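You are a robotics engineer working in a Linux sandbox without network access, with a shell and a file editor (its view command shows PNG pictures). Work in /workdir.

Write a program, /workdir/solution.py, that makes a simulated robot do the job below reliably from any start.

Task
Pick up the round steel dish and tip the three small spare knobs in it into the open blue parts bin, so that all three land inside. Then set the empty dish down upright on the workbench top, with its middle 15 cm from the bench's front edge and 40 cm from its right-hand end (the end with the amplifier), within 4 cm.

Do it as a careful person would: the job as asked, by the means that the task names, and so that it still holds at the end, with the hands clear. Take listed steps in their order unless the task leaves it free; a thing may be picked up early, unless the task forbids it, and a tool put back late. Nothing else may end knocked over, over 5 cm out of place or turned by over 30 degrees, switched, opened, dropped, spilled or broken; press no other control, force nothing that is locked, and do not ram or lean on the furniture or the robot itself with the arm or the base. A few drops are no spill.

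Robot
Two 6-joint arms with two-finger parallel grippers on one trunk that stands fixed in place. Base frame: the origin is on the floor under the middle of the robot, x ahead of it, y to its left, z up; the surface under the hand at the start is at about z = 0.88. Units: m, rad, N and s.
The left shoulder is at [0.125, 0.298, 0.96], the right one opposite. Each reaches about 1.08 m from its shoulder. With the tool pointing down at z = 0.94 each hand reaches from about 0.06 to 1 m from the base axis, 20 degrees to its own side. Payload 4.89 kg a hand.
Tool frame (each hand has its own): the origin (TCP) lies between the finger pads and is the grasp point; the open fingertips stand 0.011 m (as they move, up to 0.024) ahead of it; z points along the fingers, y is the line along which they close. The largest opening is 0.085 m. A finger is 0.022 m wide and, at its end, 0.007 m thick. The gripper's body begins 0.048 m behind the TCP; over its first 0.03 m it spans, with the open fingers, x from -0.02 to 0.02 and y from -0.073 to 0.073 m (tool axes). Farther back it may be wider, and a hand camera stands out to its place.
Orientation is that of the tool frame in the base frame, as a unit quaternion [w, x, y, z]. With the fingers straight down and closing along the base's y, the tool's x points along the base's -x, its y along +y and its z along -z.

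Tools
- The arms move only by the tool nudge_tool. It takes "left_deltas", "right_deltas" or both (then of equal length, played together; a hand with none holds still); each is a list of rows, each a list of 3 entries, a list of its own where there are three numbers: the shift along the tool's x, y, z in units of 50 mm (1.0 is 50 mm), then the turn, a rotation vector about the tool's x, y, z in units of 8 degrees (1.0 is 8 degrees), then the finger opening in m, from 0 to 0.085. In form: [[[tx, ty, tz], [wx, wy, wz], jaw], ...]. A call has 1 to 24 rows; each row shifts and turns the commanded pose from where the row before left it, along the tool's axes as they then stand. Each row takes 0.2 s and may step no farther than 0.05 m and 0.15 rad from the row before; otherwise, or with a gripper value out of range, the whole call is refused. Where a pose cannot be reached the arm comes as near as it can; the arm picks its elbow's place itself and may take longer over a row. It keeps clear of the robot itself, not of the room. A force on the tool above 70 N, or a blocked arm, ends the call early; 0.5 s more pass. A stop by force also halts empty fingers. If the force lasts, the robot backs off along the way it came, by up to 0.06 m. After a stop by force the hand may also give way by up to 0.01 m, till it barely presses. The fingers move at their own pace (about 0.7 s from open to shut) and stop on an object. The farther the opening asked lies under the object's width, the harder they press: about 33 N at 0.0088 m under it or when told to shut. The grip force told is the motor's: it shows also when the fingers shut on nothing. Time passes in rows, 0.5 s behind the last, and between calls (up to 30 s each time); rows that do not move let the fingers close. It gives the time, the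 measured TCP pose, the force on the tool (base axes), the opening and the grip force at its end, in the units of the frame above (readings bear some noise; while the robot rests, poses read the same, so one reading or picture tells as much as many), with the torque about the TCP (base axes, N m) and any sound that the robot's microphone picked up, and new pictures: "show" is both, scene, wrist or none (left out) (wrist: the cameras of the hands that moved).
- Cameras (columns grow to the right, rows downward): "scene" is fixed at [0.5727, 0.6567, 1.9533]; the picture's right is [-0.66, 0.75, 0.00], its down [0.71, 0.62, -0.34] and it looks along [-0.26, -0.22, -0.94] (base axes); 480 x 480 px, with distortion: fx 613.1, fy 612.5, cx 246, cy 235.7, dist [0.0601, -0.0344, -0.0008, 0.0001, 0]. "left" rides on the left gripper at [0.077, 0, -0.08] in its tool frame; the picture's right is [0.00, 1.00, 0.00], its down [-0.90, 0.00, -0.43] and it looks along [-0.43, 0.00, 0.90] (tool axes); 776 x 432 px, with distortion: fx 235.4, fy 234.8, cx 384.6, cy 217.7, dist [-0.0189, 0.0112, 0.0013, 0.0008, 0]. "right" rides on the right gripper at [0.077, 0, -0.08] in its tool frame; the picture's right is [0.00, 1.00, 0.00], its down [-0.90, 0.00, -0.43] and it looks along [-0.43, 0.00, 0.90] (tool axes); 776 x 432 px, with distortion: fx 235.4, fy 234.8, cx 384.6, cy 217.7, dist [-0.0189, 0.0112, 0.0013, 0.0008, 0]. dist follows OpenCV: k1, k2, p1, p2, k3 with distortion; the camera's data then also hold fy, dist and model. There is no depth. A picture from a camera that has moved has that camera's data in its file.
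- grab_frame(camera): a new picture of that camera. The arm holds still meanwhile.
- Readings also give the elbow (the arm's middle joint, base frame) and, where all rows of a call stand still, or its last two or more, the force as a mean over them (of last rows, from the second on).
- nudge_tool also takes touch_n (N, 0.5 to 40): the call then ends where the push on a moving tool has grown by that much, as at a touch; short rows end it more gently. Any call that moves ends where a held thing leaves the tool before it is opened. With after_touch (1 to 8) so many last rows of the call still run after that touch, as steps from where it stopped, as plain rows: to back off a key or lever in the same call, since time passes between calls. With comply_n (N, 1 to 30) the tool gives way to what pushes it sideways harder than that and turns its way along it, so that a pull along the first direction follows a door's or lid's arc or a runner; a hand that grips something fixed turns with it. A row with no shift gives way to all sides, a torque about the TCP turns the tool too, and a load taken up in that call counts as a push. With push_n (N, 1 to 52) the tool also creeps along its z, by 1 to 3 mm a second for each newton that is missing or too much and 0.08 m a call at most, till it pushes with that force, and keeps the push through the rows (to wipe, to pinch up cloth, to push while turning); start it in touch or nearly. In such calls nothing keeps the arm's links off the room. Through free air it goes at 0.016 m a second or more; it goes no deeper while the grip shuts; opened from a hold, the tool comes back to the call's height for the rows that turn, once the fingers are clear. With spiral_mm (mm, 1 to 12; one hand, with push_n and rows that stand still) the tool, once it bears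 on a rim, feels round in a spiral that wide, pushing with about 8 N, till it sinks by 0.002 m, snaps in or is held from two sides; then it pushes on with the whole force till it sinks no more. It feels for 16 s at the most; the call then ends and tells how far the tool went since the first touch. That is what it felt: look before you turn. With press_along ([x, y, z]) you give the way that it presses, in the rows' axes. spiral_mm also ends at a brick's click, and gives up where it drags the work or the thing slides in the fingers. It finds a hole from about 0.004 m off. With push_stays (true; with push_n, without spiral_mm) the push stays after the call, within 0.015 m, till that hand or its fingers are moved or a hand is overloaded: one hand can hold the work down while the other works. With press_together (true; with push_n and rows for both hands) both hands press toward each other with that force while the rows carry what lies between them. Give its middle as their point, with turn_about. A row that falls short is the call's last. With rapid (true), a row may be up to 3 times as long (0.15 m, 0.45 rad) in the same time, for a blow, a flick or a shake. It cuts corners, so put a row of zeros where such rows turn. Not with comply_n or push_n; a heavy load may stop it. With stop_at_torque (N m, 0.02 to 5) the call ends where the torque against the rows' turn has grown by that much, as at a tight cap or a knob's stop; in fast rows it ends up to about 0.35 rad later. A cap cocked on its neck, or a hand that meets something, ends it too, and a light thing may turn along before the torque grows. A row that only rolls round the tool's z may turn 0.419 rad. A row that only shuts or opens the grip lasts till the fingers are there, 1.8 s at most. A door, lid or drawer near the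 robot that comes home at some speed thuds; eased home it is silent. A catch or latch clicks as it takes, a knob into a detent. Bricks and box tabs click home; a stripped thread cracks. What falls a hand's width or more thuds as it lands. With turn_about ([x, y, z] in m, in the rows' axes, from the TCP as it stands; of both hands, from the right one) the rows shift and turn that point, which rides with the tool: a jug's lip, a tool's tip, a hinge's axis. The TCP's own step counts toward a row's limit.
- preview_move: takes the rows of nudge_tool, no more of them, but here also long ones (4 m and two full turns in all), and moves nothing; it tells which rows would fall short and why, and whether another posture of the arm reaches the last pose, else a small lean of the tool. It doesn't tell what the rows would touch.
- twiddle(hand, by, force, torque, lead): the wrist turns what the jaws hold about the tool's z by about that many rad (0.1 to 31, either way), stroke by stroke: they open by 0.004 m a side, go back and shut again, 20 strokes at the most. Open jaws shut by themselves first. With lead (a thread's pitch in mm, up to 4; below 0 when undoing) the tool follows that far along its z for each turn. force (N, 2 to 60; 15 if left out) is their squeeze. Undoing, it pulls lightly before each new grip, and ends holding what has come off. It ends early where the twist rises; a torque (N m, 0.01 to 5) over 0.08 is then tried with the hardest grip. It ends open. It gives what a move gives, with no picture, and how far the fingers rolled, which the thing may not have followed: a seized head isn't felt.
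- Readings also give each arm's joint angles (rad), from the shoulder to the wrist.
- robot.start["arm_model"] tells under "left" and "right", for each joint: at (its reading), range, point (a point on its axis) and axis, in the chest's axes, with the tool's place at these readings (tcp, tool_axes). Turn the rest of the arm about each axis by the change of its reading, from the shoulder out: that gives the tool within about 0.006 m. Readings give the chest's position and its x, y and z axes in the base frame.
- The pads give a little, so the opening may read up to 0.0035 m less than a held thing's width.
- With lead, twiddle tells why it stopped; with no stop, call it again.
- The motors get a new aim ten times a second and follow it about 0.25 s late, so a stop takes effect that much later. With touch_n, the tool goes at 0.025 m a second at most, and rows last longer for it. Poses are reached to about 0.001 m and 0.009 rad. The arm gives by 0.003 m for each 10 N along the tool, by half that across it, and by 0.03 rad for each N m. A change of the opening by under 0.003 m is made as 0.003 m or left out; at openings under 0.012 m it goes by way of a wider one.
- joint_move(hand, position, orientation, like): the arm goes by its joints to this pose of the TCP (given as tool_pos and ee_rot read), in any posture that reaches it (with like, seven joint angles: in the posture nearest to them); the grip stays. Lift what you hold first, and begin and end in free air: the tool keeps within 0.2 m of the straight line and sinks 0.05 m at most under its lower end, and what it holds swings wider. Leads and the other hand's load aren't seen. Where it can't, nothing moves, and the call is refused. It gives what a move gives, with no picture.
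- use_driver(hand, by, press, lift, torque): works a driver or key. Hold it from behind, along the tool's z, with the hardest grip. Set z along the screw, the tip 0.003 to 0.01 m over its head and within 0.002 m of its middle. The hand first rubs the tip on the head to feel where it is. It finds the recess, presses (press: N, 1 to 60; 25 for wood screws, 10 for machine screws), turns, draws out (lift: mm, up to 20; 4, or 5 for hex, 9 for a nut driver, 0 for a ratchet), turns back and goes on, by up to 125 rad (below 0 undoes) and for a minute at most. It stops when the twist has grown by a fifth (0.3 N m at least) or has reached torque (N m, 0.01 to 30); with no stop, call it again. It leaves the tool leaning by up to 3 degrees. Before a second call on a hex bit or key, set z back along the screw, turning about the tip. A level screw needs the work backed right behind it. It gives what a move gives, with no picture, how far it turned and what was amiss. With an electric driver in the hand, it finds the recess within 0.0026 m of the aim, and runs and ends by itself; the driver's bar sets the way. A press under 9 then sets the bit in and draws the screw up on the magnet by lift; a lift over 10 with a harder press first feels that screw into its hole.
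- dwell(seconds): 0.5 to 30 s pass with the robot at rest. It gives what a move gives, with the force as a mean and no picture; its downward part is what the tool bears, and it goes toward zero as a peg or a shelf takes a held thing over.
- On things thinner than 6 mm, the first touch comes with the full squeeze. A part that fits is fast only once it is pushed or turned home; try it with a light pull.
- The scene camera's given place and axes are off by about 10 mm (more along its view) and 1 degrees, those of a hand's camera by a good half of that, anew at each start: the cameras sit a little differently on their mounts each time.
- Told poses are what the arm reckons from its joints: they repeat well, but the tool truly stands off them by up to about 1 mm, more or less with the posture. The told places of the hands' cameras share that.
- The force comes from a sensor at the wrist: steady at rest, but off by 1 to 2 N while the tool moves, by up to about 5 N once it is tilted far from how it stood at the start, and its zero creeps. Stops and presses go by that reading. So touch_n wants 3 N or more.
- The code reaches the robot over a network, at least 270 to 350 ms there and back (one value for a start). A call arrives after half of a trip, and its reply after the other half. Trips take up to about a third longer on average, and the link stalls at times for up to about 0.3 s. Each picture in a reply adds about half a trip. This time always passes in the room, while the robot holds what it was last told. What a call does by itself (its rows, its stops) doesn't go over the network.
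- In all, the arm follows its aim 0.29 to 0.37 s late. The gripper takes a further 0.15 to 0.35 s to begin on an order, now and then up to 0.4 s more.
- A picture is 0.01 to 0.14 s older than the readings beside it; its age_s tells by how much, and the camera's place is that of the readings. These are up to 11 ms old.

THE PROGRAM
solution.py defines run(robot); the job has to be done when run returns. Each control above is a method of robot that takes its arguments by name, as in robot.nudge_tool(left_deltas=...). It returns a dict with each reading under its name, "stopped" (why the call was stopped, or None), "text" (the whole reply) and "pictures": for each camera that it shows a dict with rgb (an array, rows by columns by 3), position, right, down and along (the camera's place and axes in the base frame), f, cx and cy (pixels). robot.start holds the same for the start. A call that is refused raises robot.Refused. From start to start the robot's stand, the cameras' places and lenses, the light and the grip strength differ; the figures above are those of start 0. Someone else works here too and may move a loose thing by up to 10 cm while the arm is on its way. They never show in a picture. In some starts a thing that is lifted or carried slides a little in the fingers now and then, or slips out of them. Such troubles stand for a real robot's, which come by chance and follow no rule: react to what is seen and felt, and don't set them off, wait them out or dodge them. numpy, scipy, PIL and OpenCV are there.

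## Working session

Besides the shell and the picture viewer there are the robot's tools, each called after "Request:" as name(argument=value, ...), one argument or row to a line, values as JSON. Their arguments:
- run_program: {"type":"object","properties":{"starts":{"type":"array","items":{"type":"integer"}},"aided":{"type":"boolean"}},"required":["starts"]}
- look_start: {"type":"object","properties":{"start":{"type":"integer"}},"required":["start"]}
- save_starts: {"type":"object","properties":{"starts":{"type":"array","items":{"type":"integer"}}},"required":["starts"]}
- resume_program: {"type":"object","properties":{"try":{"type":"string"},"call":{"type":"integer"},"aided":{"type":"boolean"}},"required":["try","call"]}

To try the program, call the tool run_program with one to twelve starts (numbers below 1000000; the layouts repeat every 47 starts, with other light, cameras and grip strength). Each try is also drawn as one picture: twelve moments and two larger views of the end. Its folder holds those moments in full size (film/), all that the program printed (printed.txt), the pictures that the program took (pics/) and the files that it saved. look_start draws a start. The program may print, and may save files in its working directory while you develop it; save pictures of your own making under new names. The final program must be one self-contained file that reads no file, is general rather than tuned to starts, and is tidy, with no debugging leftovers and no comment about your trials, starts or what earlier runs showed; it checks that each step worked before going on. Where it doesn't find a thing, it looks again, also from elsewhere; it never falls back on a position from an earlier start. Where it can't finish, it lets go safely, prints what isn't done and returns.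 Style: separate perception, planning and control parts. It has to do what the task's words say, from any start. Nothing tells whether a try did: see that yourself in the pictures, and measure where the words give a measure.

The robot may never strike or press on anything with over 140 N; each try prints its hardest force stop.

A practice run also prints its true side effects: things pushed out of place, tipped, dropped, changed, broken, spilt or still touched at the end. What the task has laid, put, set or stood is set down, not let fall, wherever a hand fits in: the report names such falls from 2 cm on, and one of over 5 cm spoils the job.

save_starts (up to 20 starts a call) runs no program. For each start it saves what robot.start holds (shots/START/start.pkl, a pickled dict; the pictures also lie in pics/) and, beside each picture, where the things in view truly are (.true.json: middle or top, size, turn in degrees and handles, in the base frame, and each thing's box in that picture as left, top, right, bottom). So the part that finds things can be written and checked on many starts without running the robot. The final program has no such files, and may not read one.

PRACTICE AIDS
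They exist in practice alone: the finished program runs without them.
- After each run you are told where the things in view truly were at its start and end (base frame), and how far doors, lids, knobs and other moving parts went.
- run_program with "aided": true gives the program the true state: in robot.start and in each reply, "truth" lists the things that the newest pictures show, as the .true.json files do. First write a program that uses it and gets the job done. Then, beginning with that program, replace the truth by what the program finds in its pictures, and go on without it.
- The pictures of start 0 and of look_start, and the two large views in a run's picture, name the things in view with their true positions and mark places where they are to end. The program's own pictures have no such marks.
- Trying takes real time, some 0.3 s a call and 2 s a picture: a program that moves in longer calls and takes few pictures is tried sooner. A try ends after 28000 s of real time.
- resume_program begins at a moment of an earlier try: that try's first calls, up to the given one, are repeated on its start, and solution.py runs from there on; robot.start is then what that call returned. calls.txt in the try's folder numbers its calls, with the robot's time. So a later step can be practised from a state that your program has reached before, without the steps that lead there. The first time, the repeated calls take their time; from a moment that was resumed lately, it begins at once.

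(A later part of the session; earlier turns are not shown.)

Request:
run_program(
  starts=[9,10,11,12,13,14,15,16,17,18,19,20],
  aided=true,
)

```text
start 9: the program ran to its end; ended at 72 s after 32 calls; force stops 0; side effects: none; picture: runs/009_start9/film.png
truly, at the start (base frame, m): steel parts dish middle [0.7, 0.007, 0.901], turned -135.0 degrees; knob bin middle [0.884, 0.177, 0.942], turned -45.0 degrees; white spare knob middle [0.718, 0.025, 0.901], turned -135.0 degrees; black spare knob middle [0.7, -0.021, 0.901], turned -135.0 degrees; cream spare knob middle [0.672, 0.007, 0.901], turned -135.0 degrees; workbench top top [0.986, -0.124, 0.88], turned -135.0 degrees
truly, at the end (base frame, m): steel parts dish middle [0.546, -0.149, 0.901], turned -135.0 degrees; knob bin middle [0.884, 0.177, 0.942], turned -45.0 degrees; white spare knob middle [0.82, 0.132, 0.895], turned -105.0 degrees; black spare knob middle [0.815, 0.107, 0.895], turned 6.0 degrees; cream spare knob middle [0.794, 0.16, 0.891], turned -73.0 degrees; workbench top top [0.986, -0.124, 0.88], turned -135.0 degrees; gold spare knob middle [0.919, 0.212, 0.891], turned -135.0 degrees; brown spare knob middle [0.863, 0.156, 0.891], turned -135.0 degrees; blue plectrum middle [1.074, 0.141, 0.881], turned -35.0 degrees; red plectrum middle [1.102, 0.164, 0.881], turned -105.0 degrees; wire offcut middle [1.112, 0.077, 0.882], turned -95.0 degrees; desoldering wick middle [1.171, 0.193, 0.884], turned -65.0 degrees; green nine-volt battery middle [0.968, -0.079, 0.888], turned -120.0 degrees; guitar lead plug middle [1.217, 0.135, 0.887], turned -44.0 degrees; red hookup wire middle [1.246, 0.292, 0.908], turned -135.0 degrees
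truly, parts that move: battery test key slides from 0 (shut) to 2 (open) mm: -0 at the start, -0 to -0 on the way, -0 at the end; second bench drawer slides from 0 (shut) to 360 (open) mm: 0 at the start, 0 to 0 on the way, 0 at the end
Done. True

start 10: the program ran to its end; ended at 65 s after 31 calls; force stops 0; side effects: none; picture: runs/009_start10/film.png
truly, at the start (base frame, m): steel parts dish middle [0.44, 0.45, 0.901], turned -90.0 degrees; knob bin middle [0.45, 0.7, 0.942], turned 0.0 degrees; white spare knob middle [0.44, 0.475, 0.901], turned -90.0 degrees; black spare knob middle [0.46, 0.43, 0.901], turned -90.0 degrees; cream spare knob middle [0.42, 0.43, 0.901], turned -90.0 degrees; workbench top top [0.735, 0.56, 0.88], turned -90.0 degrees
truly, at the end (base frame, m): steel parts dish middle [0.434, 0.229, 0.901], turned -90.0 degrees; knob bin middle [0.45, 0.7, 0.942], turned 0.0 degrees; white spare knob middle [0.508, 0.622, 0.895], turned -123.0 degrees; black spare knob middle [0.435, 0.646, 0.895], turned -116.0 degrees; cream spare knob middle [0.472, 0.691, 0.891], turned -123.0 degrees; workbench top top [0.735, 0.56, 0.88], turned -90.0 degrees; brown spare knob middle [0.448, 0.698, 0.891], turned -94.0 degrees; gold spare knob middle [0.45, 0.75, 0.891], turned -90.0 degrees; blue plectrum middle [0.61, 0.809, 0.881], turned 10.0 degrees; red plectrum middle [0.614, 0.845, 0.881], turned -60.0 degrees; wire offcut middle [0.682, 0.79, 0.882], turned -50.0 degrees; green nine-volt battery middle [0.691, 0.578, 0.888], turned -75.0 degrees; battery test key middle [0.772, 0.655, 0.909], slid to -0.0 (shut 0.0, open 0.002); desoldering wick middle [0.642, 0.914, 0.884], turned -20.0 degrees; battery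 tester middle [0.79, 0.69, 0.893], turned -90.0 degrees; guitar lead plug middle [0.715, 0.906, 0.887], turned 1.0 degrees
truly, parts that move: battery test key slides from 0 (shut) to 2 (open) mm: -0 at the start, -0 to -0 on the way, -0 at the end
Done. True

start 11: the program ran to its end; ended at 90 s after 48 calls; force stops 0; side effects: none; picture: runs/009_start11/film.png
truly, at the start (base frame, m): steel parts dish middle [0.771, 0.007, 0.901], turned -135.0 degrees; knob bin middle [0.955, 0.177, 0.942], turned -45.0 degrees; white spare knob middle [0.788, 0.025, 0.901], turned -135.0 degrees; black spare knob middle [0.771, -0.021, 0.901], turned -135.0 degrees; cream spare knob middle [0.742, 0.007, 0.901], turned -135.0 degrees; workbench top top [1.057, -0.124, 0.88], turned -135.0 degrees
truly, at the end (base frame, m): steel parts dish middle [0.609, -0.154, 0.901], turned -127.0 degrees; knob bin middle [0.955, 0.177, 0.942], turned -45.0 degrees; white spare knob middle [0.959, 0.133, 0.895], turned -146.0 degrees; black spare knob middle [0.92, 0.125, 0.895], turned -128.0 degrees; cream spare knob middle [0.94, 0.239, 0.895], turned 61.0 degrees; workbench top top [1.057, -0.124, 0.88], turned -135.0 degrees; gold spare knob middle [0.99, 0.212, 0.891], turned -135.0 degrees; brown spare knob middle [0.937, 0.161, 0.891], turned -134.0 degrees; blue plectrum middle [1.145, 0.141, 0.881], turned -35.0 degrees; red plectrum middle [1.173, 0.163, 0.881], turned -105.0 degrees; wire offcut middle [1.182, 0.077, 0.882], turned -95.0 degrees; desoldering wick middle [1.241, 0.193, 0.884], turned -65.0 degrees; green nine-volt battery middle [1.039, -0.079, 0.888], turned -120.0 degrees; red hookup wire middle [1.317, 0.292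, 0.908], turned -135.0 degrees; guitar lead plug middle [1.288, 0.135, 0.887], turned -44.0 degrees; battery test key middle [1.15, -0.083, 0.909], slid to -0.0 (shut 0.0, open 0.002)
truly, parts that move: battery test key slides from 0 (shut) to 2 (open) mm: -0 at the start, -0 to -0 on the way, -0 at the end; second bench drawer slides from 0 (shut) to 360 (open) mm: 0 at the start, 0 to 0 on the way, 0 at the end
Trying again: the dish slipped out of the fingers.
Done. True

start 12: the program ran to its end; ended at 70 s after 32 calls; force stops 0; side effects: none; picture: runs/009_start12/film.png
truly, at the start (base frame, m): steel parts dish middle [0.735, 0.043, 0.901], turned -135.0 degrees; knob bin middle [0.919, 0.212, 0.942], turned -45.0 degrees; white spare knob middle [0.753, 0.06, 0.901], turned -135.0 degrees; black spare knob middle [0.735, 0.014, 0.901], turned -135.0 degrees; cream spare knob middle [0.707, 0.043, 0.901], turned -135.0 degrees; workbench top top [1.022, -0.088, 0.88], turned -135.0 degrees
truly, at the end (base frame, m): steel parts dish middle [0.578, -0.115, 0.901], turned -136.0 degrees; knob bin middle [0.919, 0.212, 0.942], turned -45.0 degrees; white spare knob middle [0.896, 0.221, 0.891], turned 142.0 degrees; black spare knob middle [0.937, 0.164, 0.891], turned -107.0 degrees; cream spare knob middle [0.873, 0.208, 0.891], turned -82.0 degrees; gold spare knob middle [0.955, 0.248, 0.891], turned -135.0 degrees; brown spare knob middle [0.898, 0.196, 0.891], turned -137.0 degrees; blue plectrum middle [1.109, 0.177, 0.881], turned -35.0 degrees; red plectrum middle [1.138, 0.199, 0.881], turned -105.0 degrees; desoldering wick middle [1.206, 0.228, 0.884], turned -65.0 degrees; green nine-volt battery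 middle [1.003, -0.044, 0.888], turned -120.0 degrees; red hookup wire middle [1.282, 0.328, 0.908], turned -135.0 degrees; battery tester middle [1.153, -0.035, 0.893], turned -135.0 degrees
truly, parts that move: battery test key slides from 0 (shut) to 2 (open) mm: -0 at the start, -0 to -0 on the way, -0 at the end; second bench drawer slides from 0 (shut) to 360 (open) mm: 0 at the start, 0 to 0 on the way, 0 at the end
Done. True

start 13: the program ran to its end; ended at 69 s after 32 calls; force stops 0; side effects: none; picture: runs/009_start13/film.png
truly, at the start (base frame, m): steel parts dish middle [0.44, 0.5, 0.901], turned -90.0 degrees; knob bin middle [0.45, 0.75, 0.942], turned 0.0 degrees; white spare knob middle [0.44, 0.525, 0.901], turned -90.0 degrees; black spare knob middle [0.46, 0.48, 0.901], turned -90.0 degrees; cream spare knob middle [0.42, 0.48, 0.901], turned -90.0 degrees; workbench top top [0.735, 0.61, 0.88], turned -90.0 degrees
truly, at the end (base frame, m): steel parts dish middle [0.437, 0.269, 0.901], turned -78.0 degrees; knob bin middle [0.45, 0.75, 0.942], turned 0.0 degrees; white spare knob middle [0.466, 0.651, 0.891], turned 98.0 degrees; black spare knob middle [0.468, 0.741, 0.891], turned 170.0 degrees; cream spare knob middle [0.412, 0.67, 0.895], turned -91.0 degrees; workbench top top [0.735, 0.61, 0.88], turned -90.0 degrees; brown spare knob middle [0.445, 0.733, 0.891], turned -85.0 degrees; gold spare knob middle [0.45, 0.8, 0.891], turned -90.0 degrees; blue plectrum middle [0.61, 0.859, 0.881], turned 10.0 degrees; red plectrum middle [0.614, 0.895, 0.881], turned -60.0 degrees; green nine-volt battery middle [0.691, 0.628, 0.888], turned -75.0 degrees; desoldering wick middle [0.642, 0.964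, 0.884], turned -20.0 degrees
truly, parts that move: battery test key slides from 0 (shut) to 2 (open) mm: -0 at the start, -0 to -0 on the way, -0 at the end
Done. True

start 14: the program ran to its end; ended at 70 s after 32 calls; force stops 0; side effects: none; picture: runs/009_start14/film.png
truly, at the start (base frame, m): steel parts dish middle [0.7, 0.007, 0.901], turned -135.0 degrees; knob bin middle [0.884, 0.177, 0.942], turned -45.0 degrees; white spare knob middle [0.718, 0.025, 0.901], turned -135.0 degrees; black spare knob middle [0.7, -0.021, 0.901], turned -135.0 degrees; cream spare knob middle [0.672, 0.007, 0.901], turned -135.0 degrees; workbench top top [0.986, -0.124, 0.88], turned -135.0 degrees
truly, at the end (base frame, m): steel parts dish middle [0.546, -0.148, 0.901], turned -129.0 degrees; knob bin middle [0.884, 0.177, 0.942], turned -45.0 degrees; white spare knob middle [0.799, 0.122, 0.891], turned 31.0 degrees; black spare knob middle [0.831, 0.09, 0.891], turned -39.0 degrees; cream spare knob middle [0.929, 0.238, 0.895], turned 125.0 degrees; workbench top top [0.986, -0.124, 0.88], turned -135.0 degrees; gold spare knob middle [0.92, 0.211, 0.891], turned -135.0 degrees; brown spare knob middle [0.863, 0.156, 0.891], turned -135.0 degrees; blue plectrum middle [1.074, 0.141, 0.881], turned -35.0 degrees; red plectrum middle [1.103, 0.163, 0.881], turned -105.0 degrees; wire offcut middle [1.112, 0.077, 0.882], turned -95.0 degrees; desoldering wick middle [1.171, 0.193, 0.884], turned -65.0 degrees; green nine-volt battery middle [0.968, -0.079, 0.888], turned -120.0 degrees; red hookup wire middle [1.246, 0.292, 0.908], turned -135.0 degrees; guitar lead plug middle [1.217, 0.135, 0.887], turned -44.0 degrees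; battery test key middle [1.08, -0.083, 0.909], slid to -0.0 (shut 0.0, open 0.002)
truly, parts that move: battery test key slides from 0 (shut) to 2 (open) mm: -0 at the start, -0 to -0 on the way, -0 at the end
Done. True

start 15: the program ran to its end; ended at 7 s after 1 calls; force stops 0; side effects: none; picture: runs/009_start15/film.png
truly, at the start (base frame, m): steel parts dish middle [0.44, 0.45, 0.901], turned -90.0 degrees; knob bin middle [0.45, 0.7, 0.942], turned 0.0 degrees; white spare knob middle [0.44, 0.475, 0.901], turned -90.0 degrees; black spare knob middle [0.46, 0.43, 0.901], turned -90.0 degrees; cream spare knob middle [0.42, 0.43, 0.901], turned -90.0 degrees; workbench top top [0.735, 0.56, 0.88], turned -90.0 degrees
truly, at the end (base frame, m): steel parts dish middle [0.44, 0.45, 0.901], turned -90.0 degrees; knob bin middle [0.45, 0.7, 0.942], turned 0.0 degrees; white spare knob middle [0.44, 0.475, 0.901], turned -90.0 degrees; black spare knob middle [0.46, 0.43, 0.901], turned -90.0 degrees; cream spare knob middle [0.42, 0.43, 0.901], turned -90.0 degrees; workbench top top [0.735, 0.56, 0.88], turned -90.0 degrees
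Not done: the bin isn't found

start 16: the program ran to its end; ended at 68 s after 44 calls; force stops 0; side effects: parts dish was dropped, not set down; picture: runs/009_start16/film.png
truly, at the start (base frame, m): steel parts dish middle [0.771, 0.007, 0.901], turned -135.0 degrees; knob bin middle [0.955, 0.177, 0.942], turned -45.0 degrees; white spare knob middle [0.788, 0.025, 0.901], turned -135.0 degrees; black spare knob middle [0.771, -0.021, 0.901], turned -135.0 degrees; cream spare knob middle [0.742, 0.007, 0.901], turned -135.0 degrees; workbench top top [1.057, -0.124, 0.88], turned -135.0 degrees
truly, at the end (base frame, m): steel parts dish middle [0.965, 0.193, 0.917], turned -134.0 degrees; knob bin middle [0.956, 0.174, 0.942], turned -45.0 degrees; white spare knob middle [1.009, 0.168, 0.904], turned -112.0 degrees; black spare knob middle [1.06, 0.201, 0.891], turned -126.0 degrees; cream spare knob middle [0.884, 0.109, 0.895], turned -18.0 degrees; workbench top top [1.057, -0.124, 0.88], turned -135.0 degrees; brown spare knob middle [0.946, 0.117, 0.891], turned -165.0 degrees; gold spare knob middle [1.04, 0.22, 0.891], turned -121.0 degrees; blue plectrum middle [1.145, 0.141, 0.881], turned -35.0 degrees; red plectrum middle [1.173, 0.164, 0.881], turned -105.0 degrees; wire offcut middle [1.182, 0.077, 0.882], turned -95.0 degrees; green nine-volt battery middle [1.039, -0.079, 0.888], turned -120.0 degrees; desoldering wick middle [1.241, 0.193, 0.884], turned -65.0 degrees
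truly, parts that move: battery test key slides from 0 (shut) to 2 (open) mm: -0 at the start, -0 to -0 on the way, -0 at the end
Trying again: the dish slipped out of the fingers.
Trying again: no way is found to the dish.
Trying again: no way is found to the dish.
Trying again: no way is found to the dish.
Trying again: no way is found to the dish.
Trying again: no way is found to the dish.
Trying again: no way is found to the dish.
Not done: no way is found to the dish

start 17: the program ran to its end; ended at 71 s after 32 calls; force stops 0; side effects: none; picture: runs/009_start17/film.png
truly, at the start (base frame, m): steel parts dish middle [0.735, 0.042, 0.901], turned -135.0 degrees; knob bin middle [0.919, 0.212, 0.942], turned -45.0 degrees; white spare knob middle [0.753, 0.06, 0.901], turned -135.0 degrees; black spare knob middle [0.735, 0.014, 0.901], turned -135.0 degrees; cream spare knob middle [0.707, 0.042, 0.901], turned -135.0 degrees; workbench top top [1.022, -0.088, 0.88], turned -135.0 degrees
truly, at the end (base frame, m): steel parts dish middle [0.586, -0.117, 0.901], turned -136.0 degrees; knob bin middle [0.919, 0.212, 0.942], turned -45.0 degrees; white spare knob middle [0.888, 0.171, 0.891], turned 11.0 degrees; black spare knob middle [0.842, 0.206, 0.891], turned -35.0 degrees; cream spare knob middle [0.914, 0.268, 0.891], turned 169.0 degrees; workbench top top [1.022, -0.088, 0.88], turned -135.0 degrees; gold spare knob middle [0.955, 0.247, 0.891], turned -135.0 degrees; brown spare knob middle [0.899, 0.193, 0.891], turned -134.0 degrees; blue plectrum middle [1.109, 0.176, 0.881], turned -35.0 degrees; red plectrum middle [1.138, 0.199, 0.881], turned -105.0 degrees; wire offcut middle [1.147, 0.112, 0.882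], turned -95.0 degrees; desoldering wick middle [1.206, 0.228, 0.884], turned -65.0 degrees; green nine-volt battery middle [1.003, -0.044, 0.888], turned -120.0 degrees; battery test key middle [1.115, -0.047, 0.909], slid to -0.0 (shut 0.0, open 0.002); red hookup wire middle [1.282, 0.327, 0.908], turned -135.0 degrees; battery tester middle [1.153, -0.035, 0.893], turned -135.0 degrees
truly, parts that move: battery test key slides from 0 (shut) to 2 (open) mm: -0 at the start, -0 to -0 on the way, -0 at the end; second bench drawer slides from 0 (shut) to 360 (open) mm: 0 at the start, 0 to 0 on the way, 0 at the end
Done. True

start 18: the program ran to its end; ended at 70 s after 32 calls; force stops 0; side effects: none; picture: runs/009_start18/film.png
truly, at the start (base frame, m): steel parts dish middle [0.44, 0.5, 0.901], turned -90.0 degrees; knob bin middle [0.45, 0.75, 0.942], turned 0.0 degrees; white spare knob middle [0.44, 0.525, 0.901], turned -90.0 degrees; black spare knob middle [0.46, 0.48, 0.901], turned -90.0 degrees; cream spare knob middle [0.42, 0.48, 0.901], turned -90.0 degrees; workbench top top [0.735, 0.61, 0.88], turned -90.0 degrees
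truly, at the end (base frame, m): steel parts dish middle [0.44, 0.275, 0.901], turned -91.0 degrees; knob bin middle [0.45, 0.75, 0.942], turned 0.0 degrees; white spare knob middle [0.397, 0.709, 0.891], turned 70.0 degrees; black spare knob middle [0.494, 0.787, 0.891], turned 49.0 degrees; cream spare knob middle [0.474, 0.752, 0.891], turned 163.0 degrees; workbench top top [0.735, 0.61, 0.88], turned -90.0 degrees; brown spare knob middle [0.45, 0.722, 0.891], turned -90.0 degrees; gold spare knob middle [0.45, 0.8, 0.891], turned -90.0 degrees; blue plectrum middle [0.61, 0.859, 0.881], turned 10.0 degrees; red plectrum middle [0.614, 0.895, 0.881], turned -60.0 degrees; wire offcut middle [0.682, 0.84, 0.882], turned -50.0 degrees; green nine-volt battery middle [0.691, 0.628, 0.888], turned -75.0 degrees; desoldering wick middle [0.642, 0.964, 0.884], turned -20.0 degrees
truly, parts that move: battery test key slides from 0 (shut) to 2 (open) mm: -0 at the start, -0 to -0 on the way, -0 at the end
Done. True

start 19: the program ran to its end; ended at 69 s after 32 calls; force stops 0; side effects: none; picture: runs/009_start19/film.png
truly, at the start (base frame, m): steel parts dish middle [0.7, 0.007, 0.901], turned -135.0 degrees; knob bin middle [0.884, 0.177, 0.942], turned -45.0 degrees; white spare knob middle [0.718, 0.025, 0.901], turned -135.0 degrees; black spare knob middle [0.7, -0.021, 0.901], turned -135.0 degrees; cream spare knob middle [0.672, 0.007, 0.901], turned -135.0 degrees; workbench top top [0.986, -0.124, 0.88], turned -135.0 degrees
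truly, at the end (base frame, m): steel parts dish middle [0.55, -0.158, 0.901], turned -135.0 degrees; knob bin middle [0.884, 0.177, 0.942], turned -45.0 degrees; white spare knob middle [0.831, 0.191, 0.891], turned -128.0 degrees; black spare knob middle [0.849, 0.132, 0.891], turned -55.0 degrees; cream spare knob middle [0.801, 0.136, 0.891], turned 83.0 degrees; workbench top top [0.986, -0.124, 0.88], turned -135.0 degrees; brown spare knob middle [0.874, 0.17, 0.891], turned -139.0 degrees; gold spare knob middle [0.919, 0.212, 0.891], turned -135.0 degrees; blue plectrum middle [1.074, 0.141, 0.881], turned -35.0 degrees; red plectrum middle [1.102, 0.164, 0.881], turned -105.0 degrees; wire offcut middle [1.112, 0.077, 0.882], turned -95.0 degrees; desoldering wick middle [1.171, 0.193, 0.884], turned -65.0 degrees; green nine-volt battery middle [0.968, -0.079, 0.888], turned -120.0 degrees; battery test key middle [1.08, -0.083, 0.909], slid to -0.0 (shut 0.0, open 0.002); guitar lead plug middle [1.217, 0.135, 0.887], turned -44.0 degrees; red hookup wire middle [1.246, 0.292, 0.908], turned -135.0 degrees
truly, parts that move: battery test key slides from 0 (shut) to 2 (open) mm: -0 at the start, -0 to -0 on the way, -0 at the end; second bench drawer slides from 0 (shut) to 360 (open) mm: 0 at the start, 0 to 0 on the way, 0 at the end
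Done. True

start 20: the program ran to its end; ended at 76 s after 37 calls; force stops 0; side effects: none; picture: runs/009_start20/film.png
truly, at the start (base frame, m): steel parts dish middle [0.44, 0.45, 0.901], turned -90.0 degrees; knob bin middle [0.45, 0.7, 0.942], turned 0.0 degrees; white spare knob middle [0.44, 0.475, 0.901], turned -90.0 degrees; black spare knob middle [0.46, 0.43, 0.901], turned -90.0 degrees; cream spare knob middle [0.42, 0.43, 0.901], turned -90.0 degrees; workbench top top [0.735, 0.56, 0.88], turned -90.0 degrees
truly, at the end (base frame, m): steel parts dish middle [0.442, 0.223, 0.901], turned -91.0 degrees; knob bin middle [0.45, 0.7, 0.942], turned 0.0 degrees; white spare knob middle [0.476, 0.624, 0.891], turned 84.0 degrees; black spare knob middle [0.408, 0.797, 0.895], turned -136.0 degrees; cream spare knob middle [0.492, 0.676, 0.891], turned 14.0 degrees; workbench top top [0.735, 0.56, 0.88], turned -90.0 degrees; brown spare knob middle [0.45, 0.672, 0.891], turned -89.0 degrees; gold spare knob middle [0.45, 0.75, 0.891], turned -90.0 degrees; blue plectrum middle [0.61, 0.809, 0.881], turned 10.0 degrees; red plectrum middle [0.614, 0.845, 0.881], turned -60.0 degrees; green nine-volt battery middle [0.69, 0.579, 0.888], turned -75.0 degrees; wire offcut middle [0.682, 0.79, 0.882], turned -50.0 degrees; battery test key middle [0.772, 0.655, 0.909], slid to -0.0 (shut 0.0, open 0.002); battery tester middle [0.79, 0.69, 0.893], turned -90.0 degrees
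truly, parts that move: battery test key slides from 0 (shut) to 2 (open) mm: -0 at the start, -0 to -0 on the way, -0 at the end
Done. True
```

```bash
cd /workdir; ls; ls runs | tail -30; wc -l src/*.py dev/*.py; cat dev/build.sh; cat dev/wrap.py
```

```text
__pycache__
dev
pics
runs
shots
solution.py
src
start0
003_start0
004_start0
004_start3
004_start5
005_start0
005_start3
006_start3
006_start5
006_start8
007_start0
007_start1
007_start2
007_start4
008_start5
008_start6
008_start7
009_start10
009_start11
009_start12
009_start13
009_start14
009_start15
009_start16
009_start17
009_start18
009_start19
009_start20
009_start9
   98 src/p1_geometry.py
  102 src/p2_camera.py
  254 src/p2_things.py
   63 src/p3_kin.py
  260 src/p4_plan.py
   96 src/p5_control.py
  263 src/p6_job.py
   65 dev/aided_main.py
   34 dev/base.py
   44 dev/cal1.py
    8 dev/cam.py
   15 dev/data.py
   32 dev/exp3.py
   38 dev/exp4.py
   30 dev/load.py
   10 dev/mont.py
   12 dev/pk.py
    7 dev/show.py
    9 dev/summ.py
   14 dev/t1.py
   28 dev/t2.py
   24 dev/t3.py
   11 dev/t5.py
   12 dev/t6.py
   19 dev/t7.py
   39 dev/t8.py
   14 dev/t9.py
   47 dev/wrap.py
 1648 total
#!/bin/bash
cd /workdir
cat src/p1_geometry.py src/p2_camera.py src/p2_things.py src/p3_kin.py src/p4_plan.py src/p5_control.py src/p6_job.py dev/wrap.py > solution.py
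python -m py_compile solution.py && wc -l solution.py


import pickle, traceback
np.set_printoptions(precision=3, suppress=True, linewidth=200)
TR = {}; ST = dict(t=0, n=0, tool=None, opening=0.085, T0=None); LOGF = open('log.txt', 'w')
def DEBUG(text, **k):
    out = ['t%.0f' % ST['t'], text]
    if 'bin' in k and 'knob bin' in TR:
        b = TR['knob bin']; F = k['bin'].frame
        out += ['err', ((F[:2, 3] - b['centre'][:2]) * 1000).round(), '%.0f' % np.degrees(wrap(np.arctan2(F[1, 0], F[0, 0]) - np.radians(b['yaw'] + 90))), (place(np.linalg.inv(F), np.reshape(k['bin'].contents, (-1, 3)))[:, :2] * 1000).round().tolist()]
    if 'dish' in k and TR: out += ['err', ((k['dish'][:2] - TR['steel parts dish']['centre'][:2]) * 1000).round()]
    if 'grip' in k:
        G = k['grip']; N = min((pinch(s) for s in (1, -1)), key=lambda n: angle_between(n, G)); D = np.linalg.inv(N) @ G
        out += ['slip', np.degrees(rotvec_of(D[:3, :3])).round(), (D[:3, 3] * 1000).round()]
    if 'pour' in k:
        tools, G, pb = k['pour']; D = np.linalg.inv(pb.frame) @ tools @ np.linalg.inv(G); n = D[-1, :3, 2]; ld = -unit(UP - n * n[2]); l = np.linalg.inv(D[-1, :3, :3]) @ ld
        out += ['lip', ((D[8, :3, 3] + 0.074 * D[8, :3, :3] @ l) * 1000).round(), 'psi %.0f phi %.0f' % (np.degrees(np.arctan2(n[1], n[0])), np.degrees(np.arctan2(l[1], l[0])))]
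    if 'knobs' in k and 'knob bin' in TR:
        b = TR['knob bin']; Fi = np.linalg.inv(level(np.array([*b['centre'][:2], 0.88]), np.radians(b['yaw'] + 90)))
        for n in ('white', 'black', 'cream', 'brown', 'gold'):
            t = TR.get(n + ' spare knob')
            if t: out += [n[:2], (place(Fi, np.array([t['centre']]))[0] * 1000).round().astype(int).tolist(), t['tilt'], t['yaw']]
    print(*out, file=LOGF, flush=True)
class Proxy:
    def __init__(s, r): s.r = r; s.start = r.start; s.Refused = r.Refused; s.note(r.start); pickle.dump(r.start, open('start.pkl', 'wb'))
    def note(s, x):
        ST['t'] = x.get('time_s', ST['t'])
        for t in x.get('truth', []) or []:
            o = TR.get(t['name']); TR[t['name']] = t
            if o and t['name'] == 'knob bin' and np.abs(np.subtract(o['centre'], t['centre'])).max() > 0.002: DEBUG(f"TRUE bin moved {o['centre']} {o['yaw']} -> {t['centre']} {t['yaw']}")
    def __getattr__(s, name):
        def call(**k):
            x = getattr(s.r, name)(**k); s.note(x)
            if 'left_tool_pos' in x: ST['last'] = x
            if name == 'grab_frame':
                y = dict(x); y['TR'] = dict(TR); y['reading'] = {a: b for a, b in ST.get('last', s.start).items() if a not in ('pictures',)}
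                pickle.dump(y, open('%02d.pkl' % ST['n'], 'wb')); ST['n'] += 1
            if name == 'preview_move' and 'fall short' in x['text']: DEBUG('preview: ' + x['text'][:200])
            if name == 'nudge_tool':
                h = [l for l in x['text'].split('\n') if 'heard' in l]
                if x['stopped'] or h: DEBUG(f"stopped {str(x['stopped'])[:90]} {' '.join(h)[:70]} at {np.array(x['left_tool_pos'])} open {x['left_opening']}")
            return x
        return call
_run = run
def run(robot):
    try: _run(Proxy(robot))
    except Exception: print(traceback.format_exc()[-900:])
```

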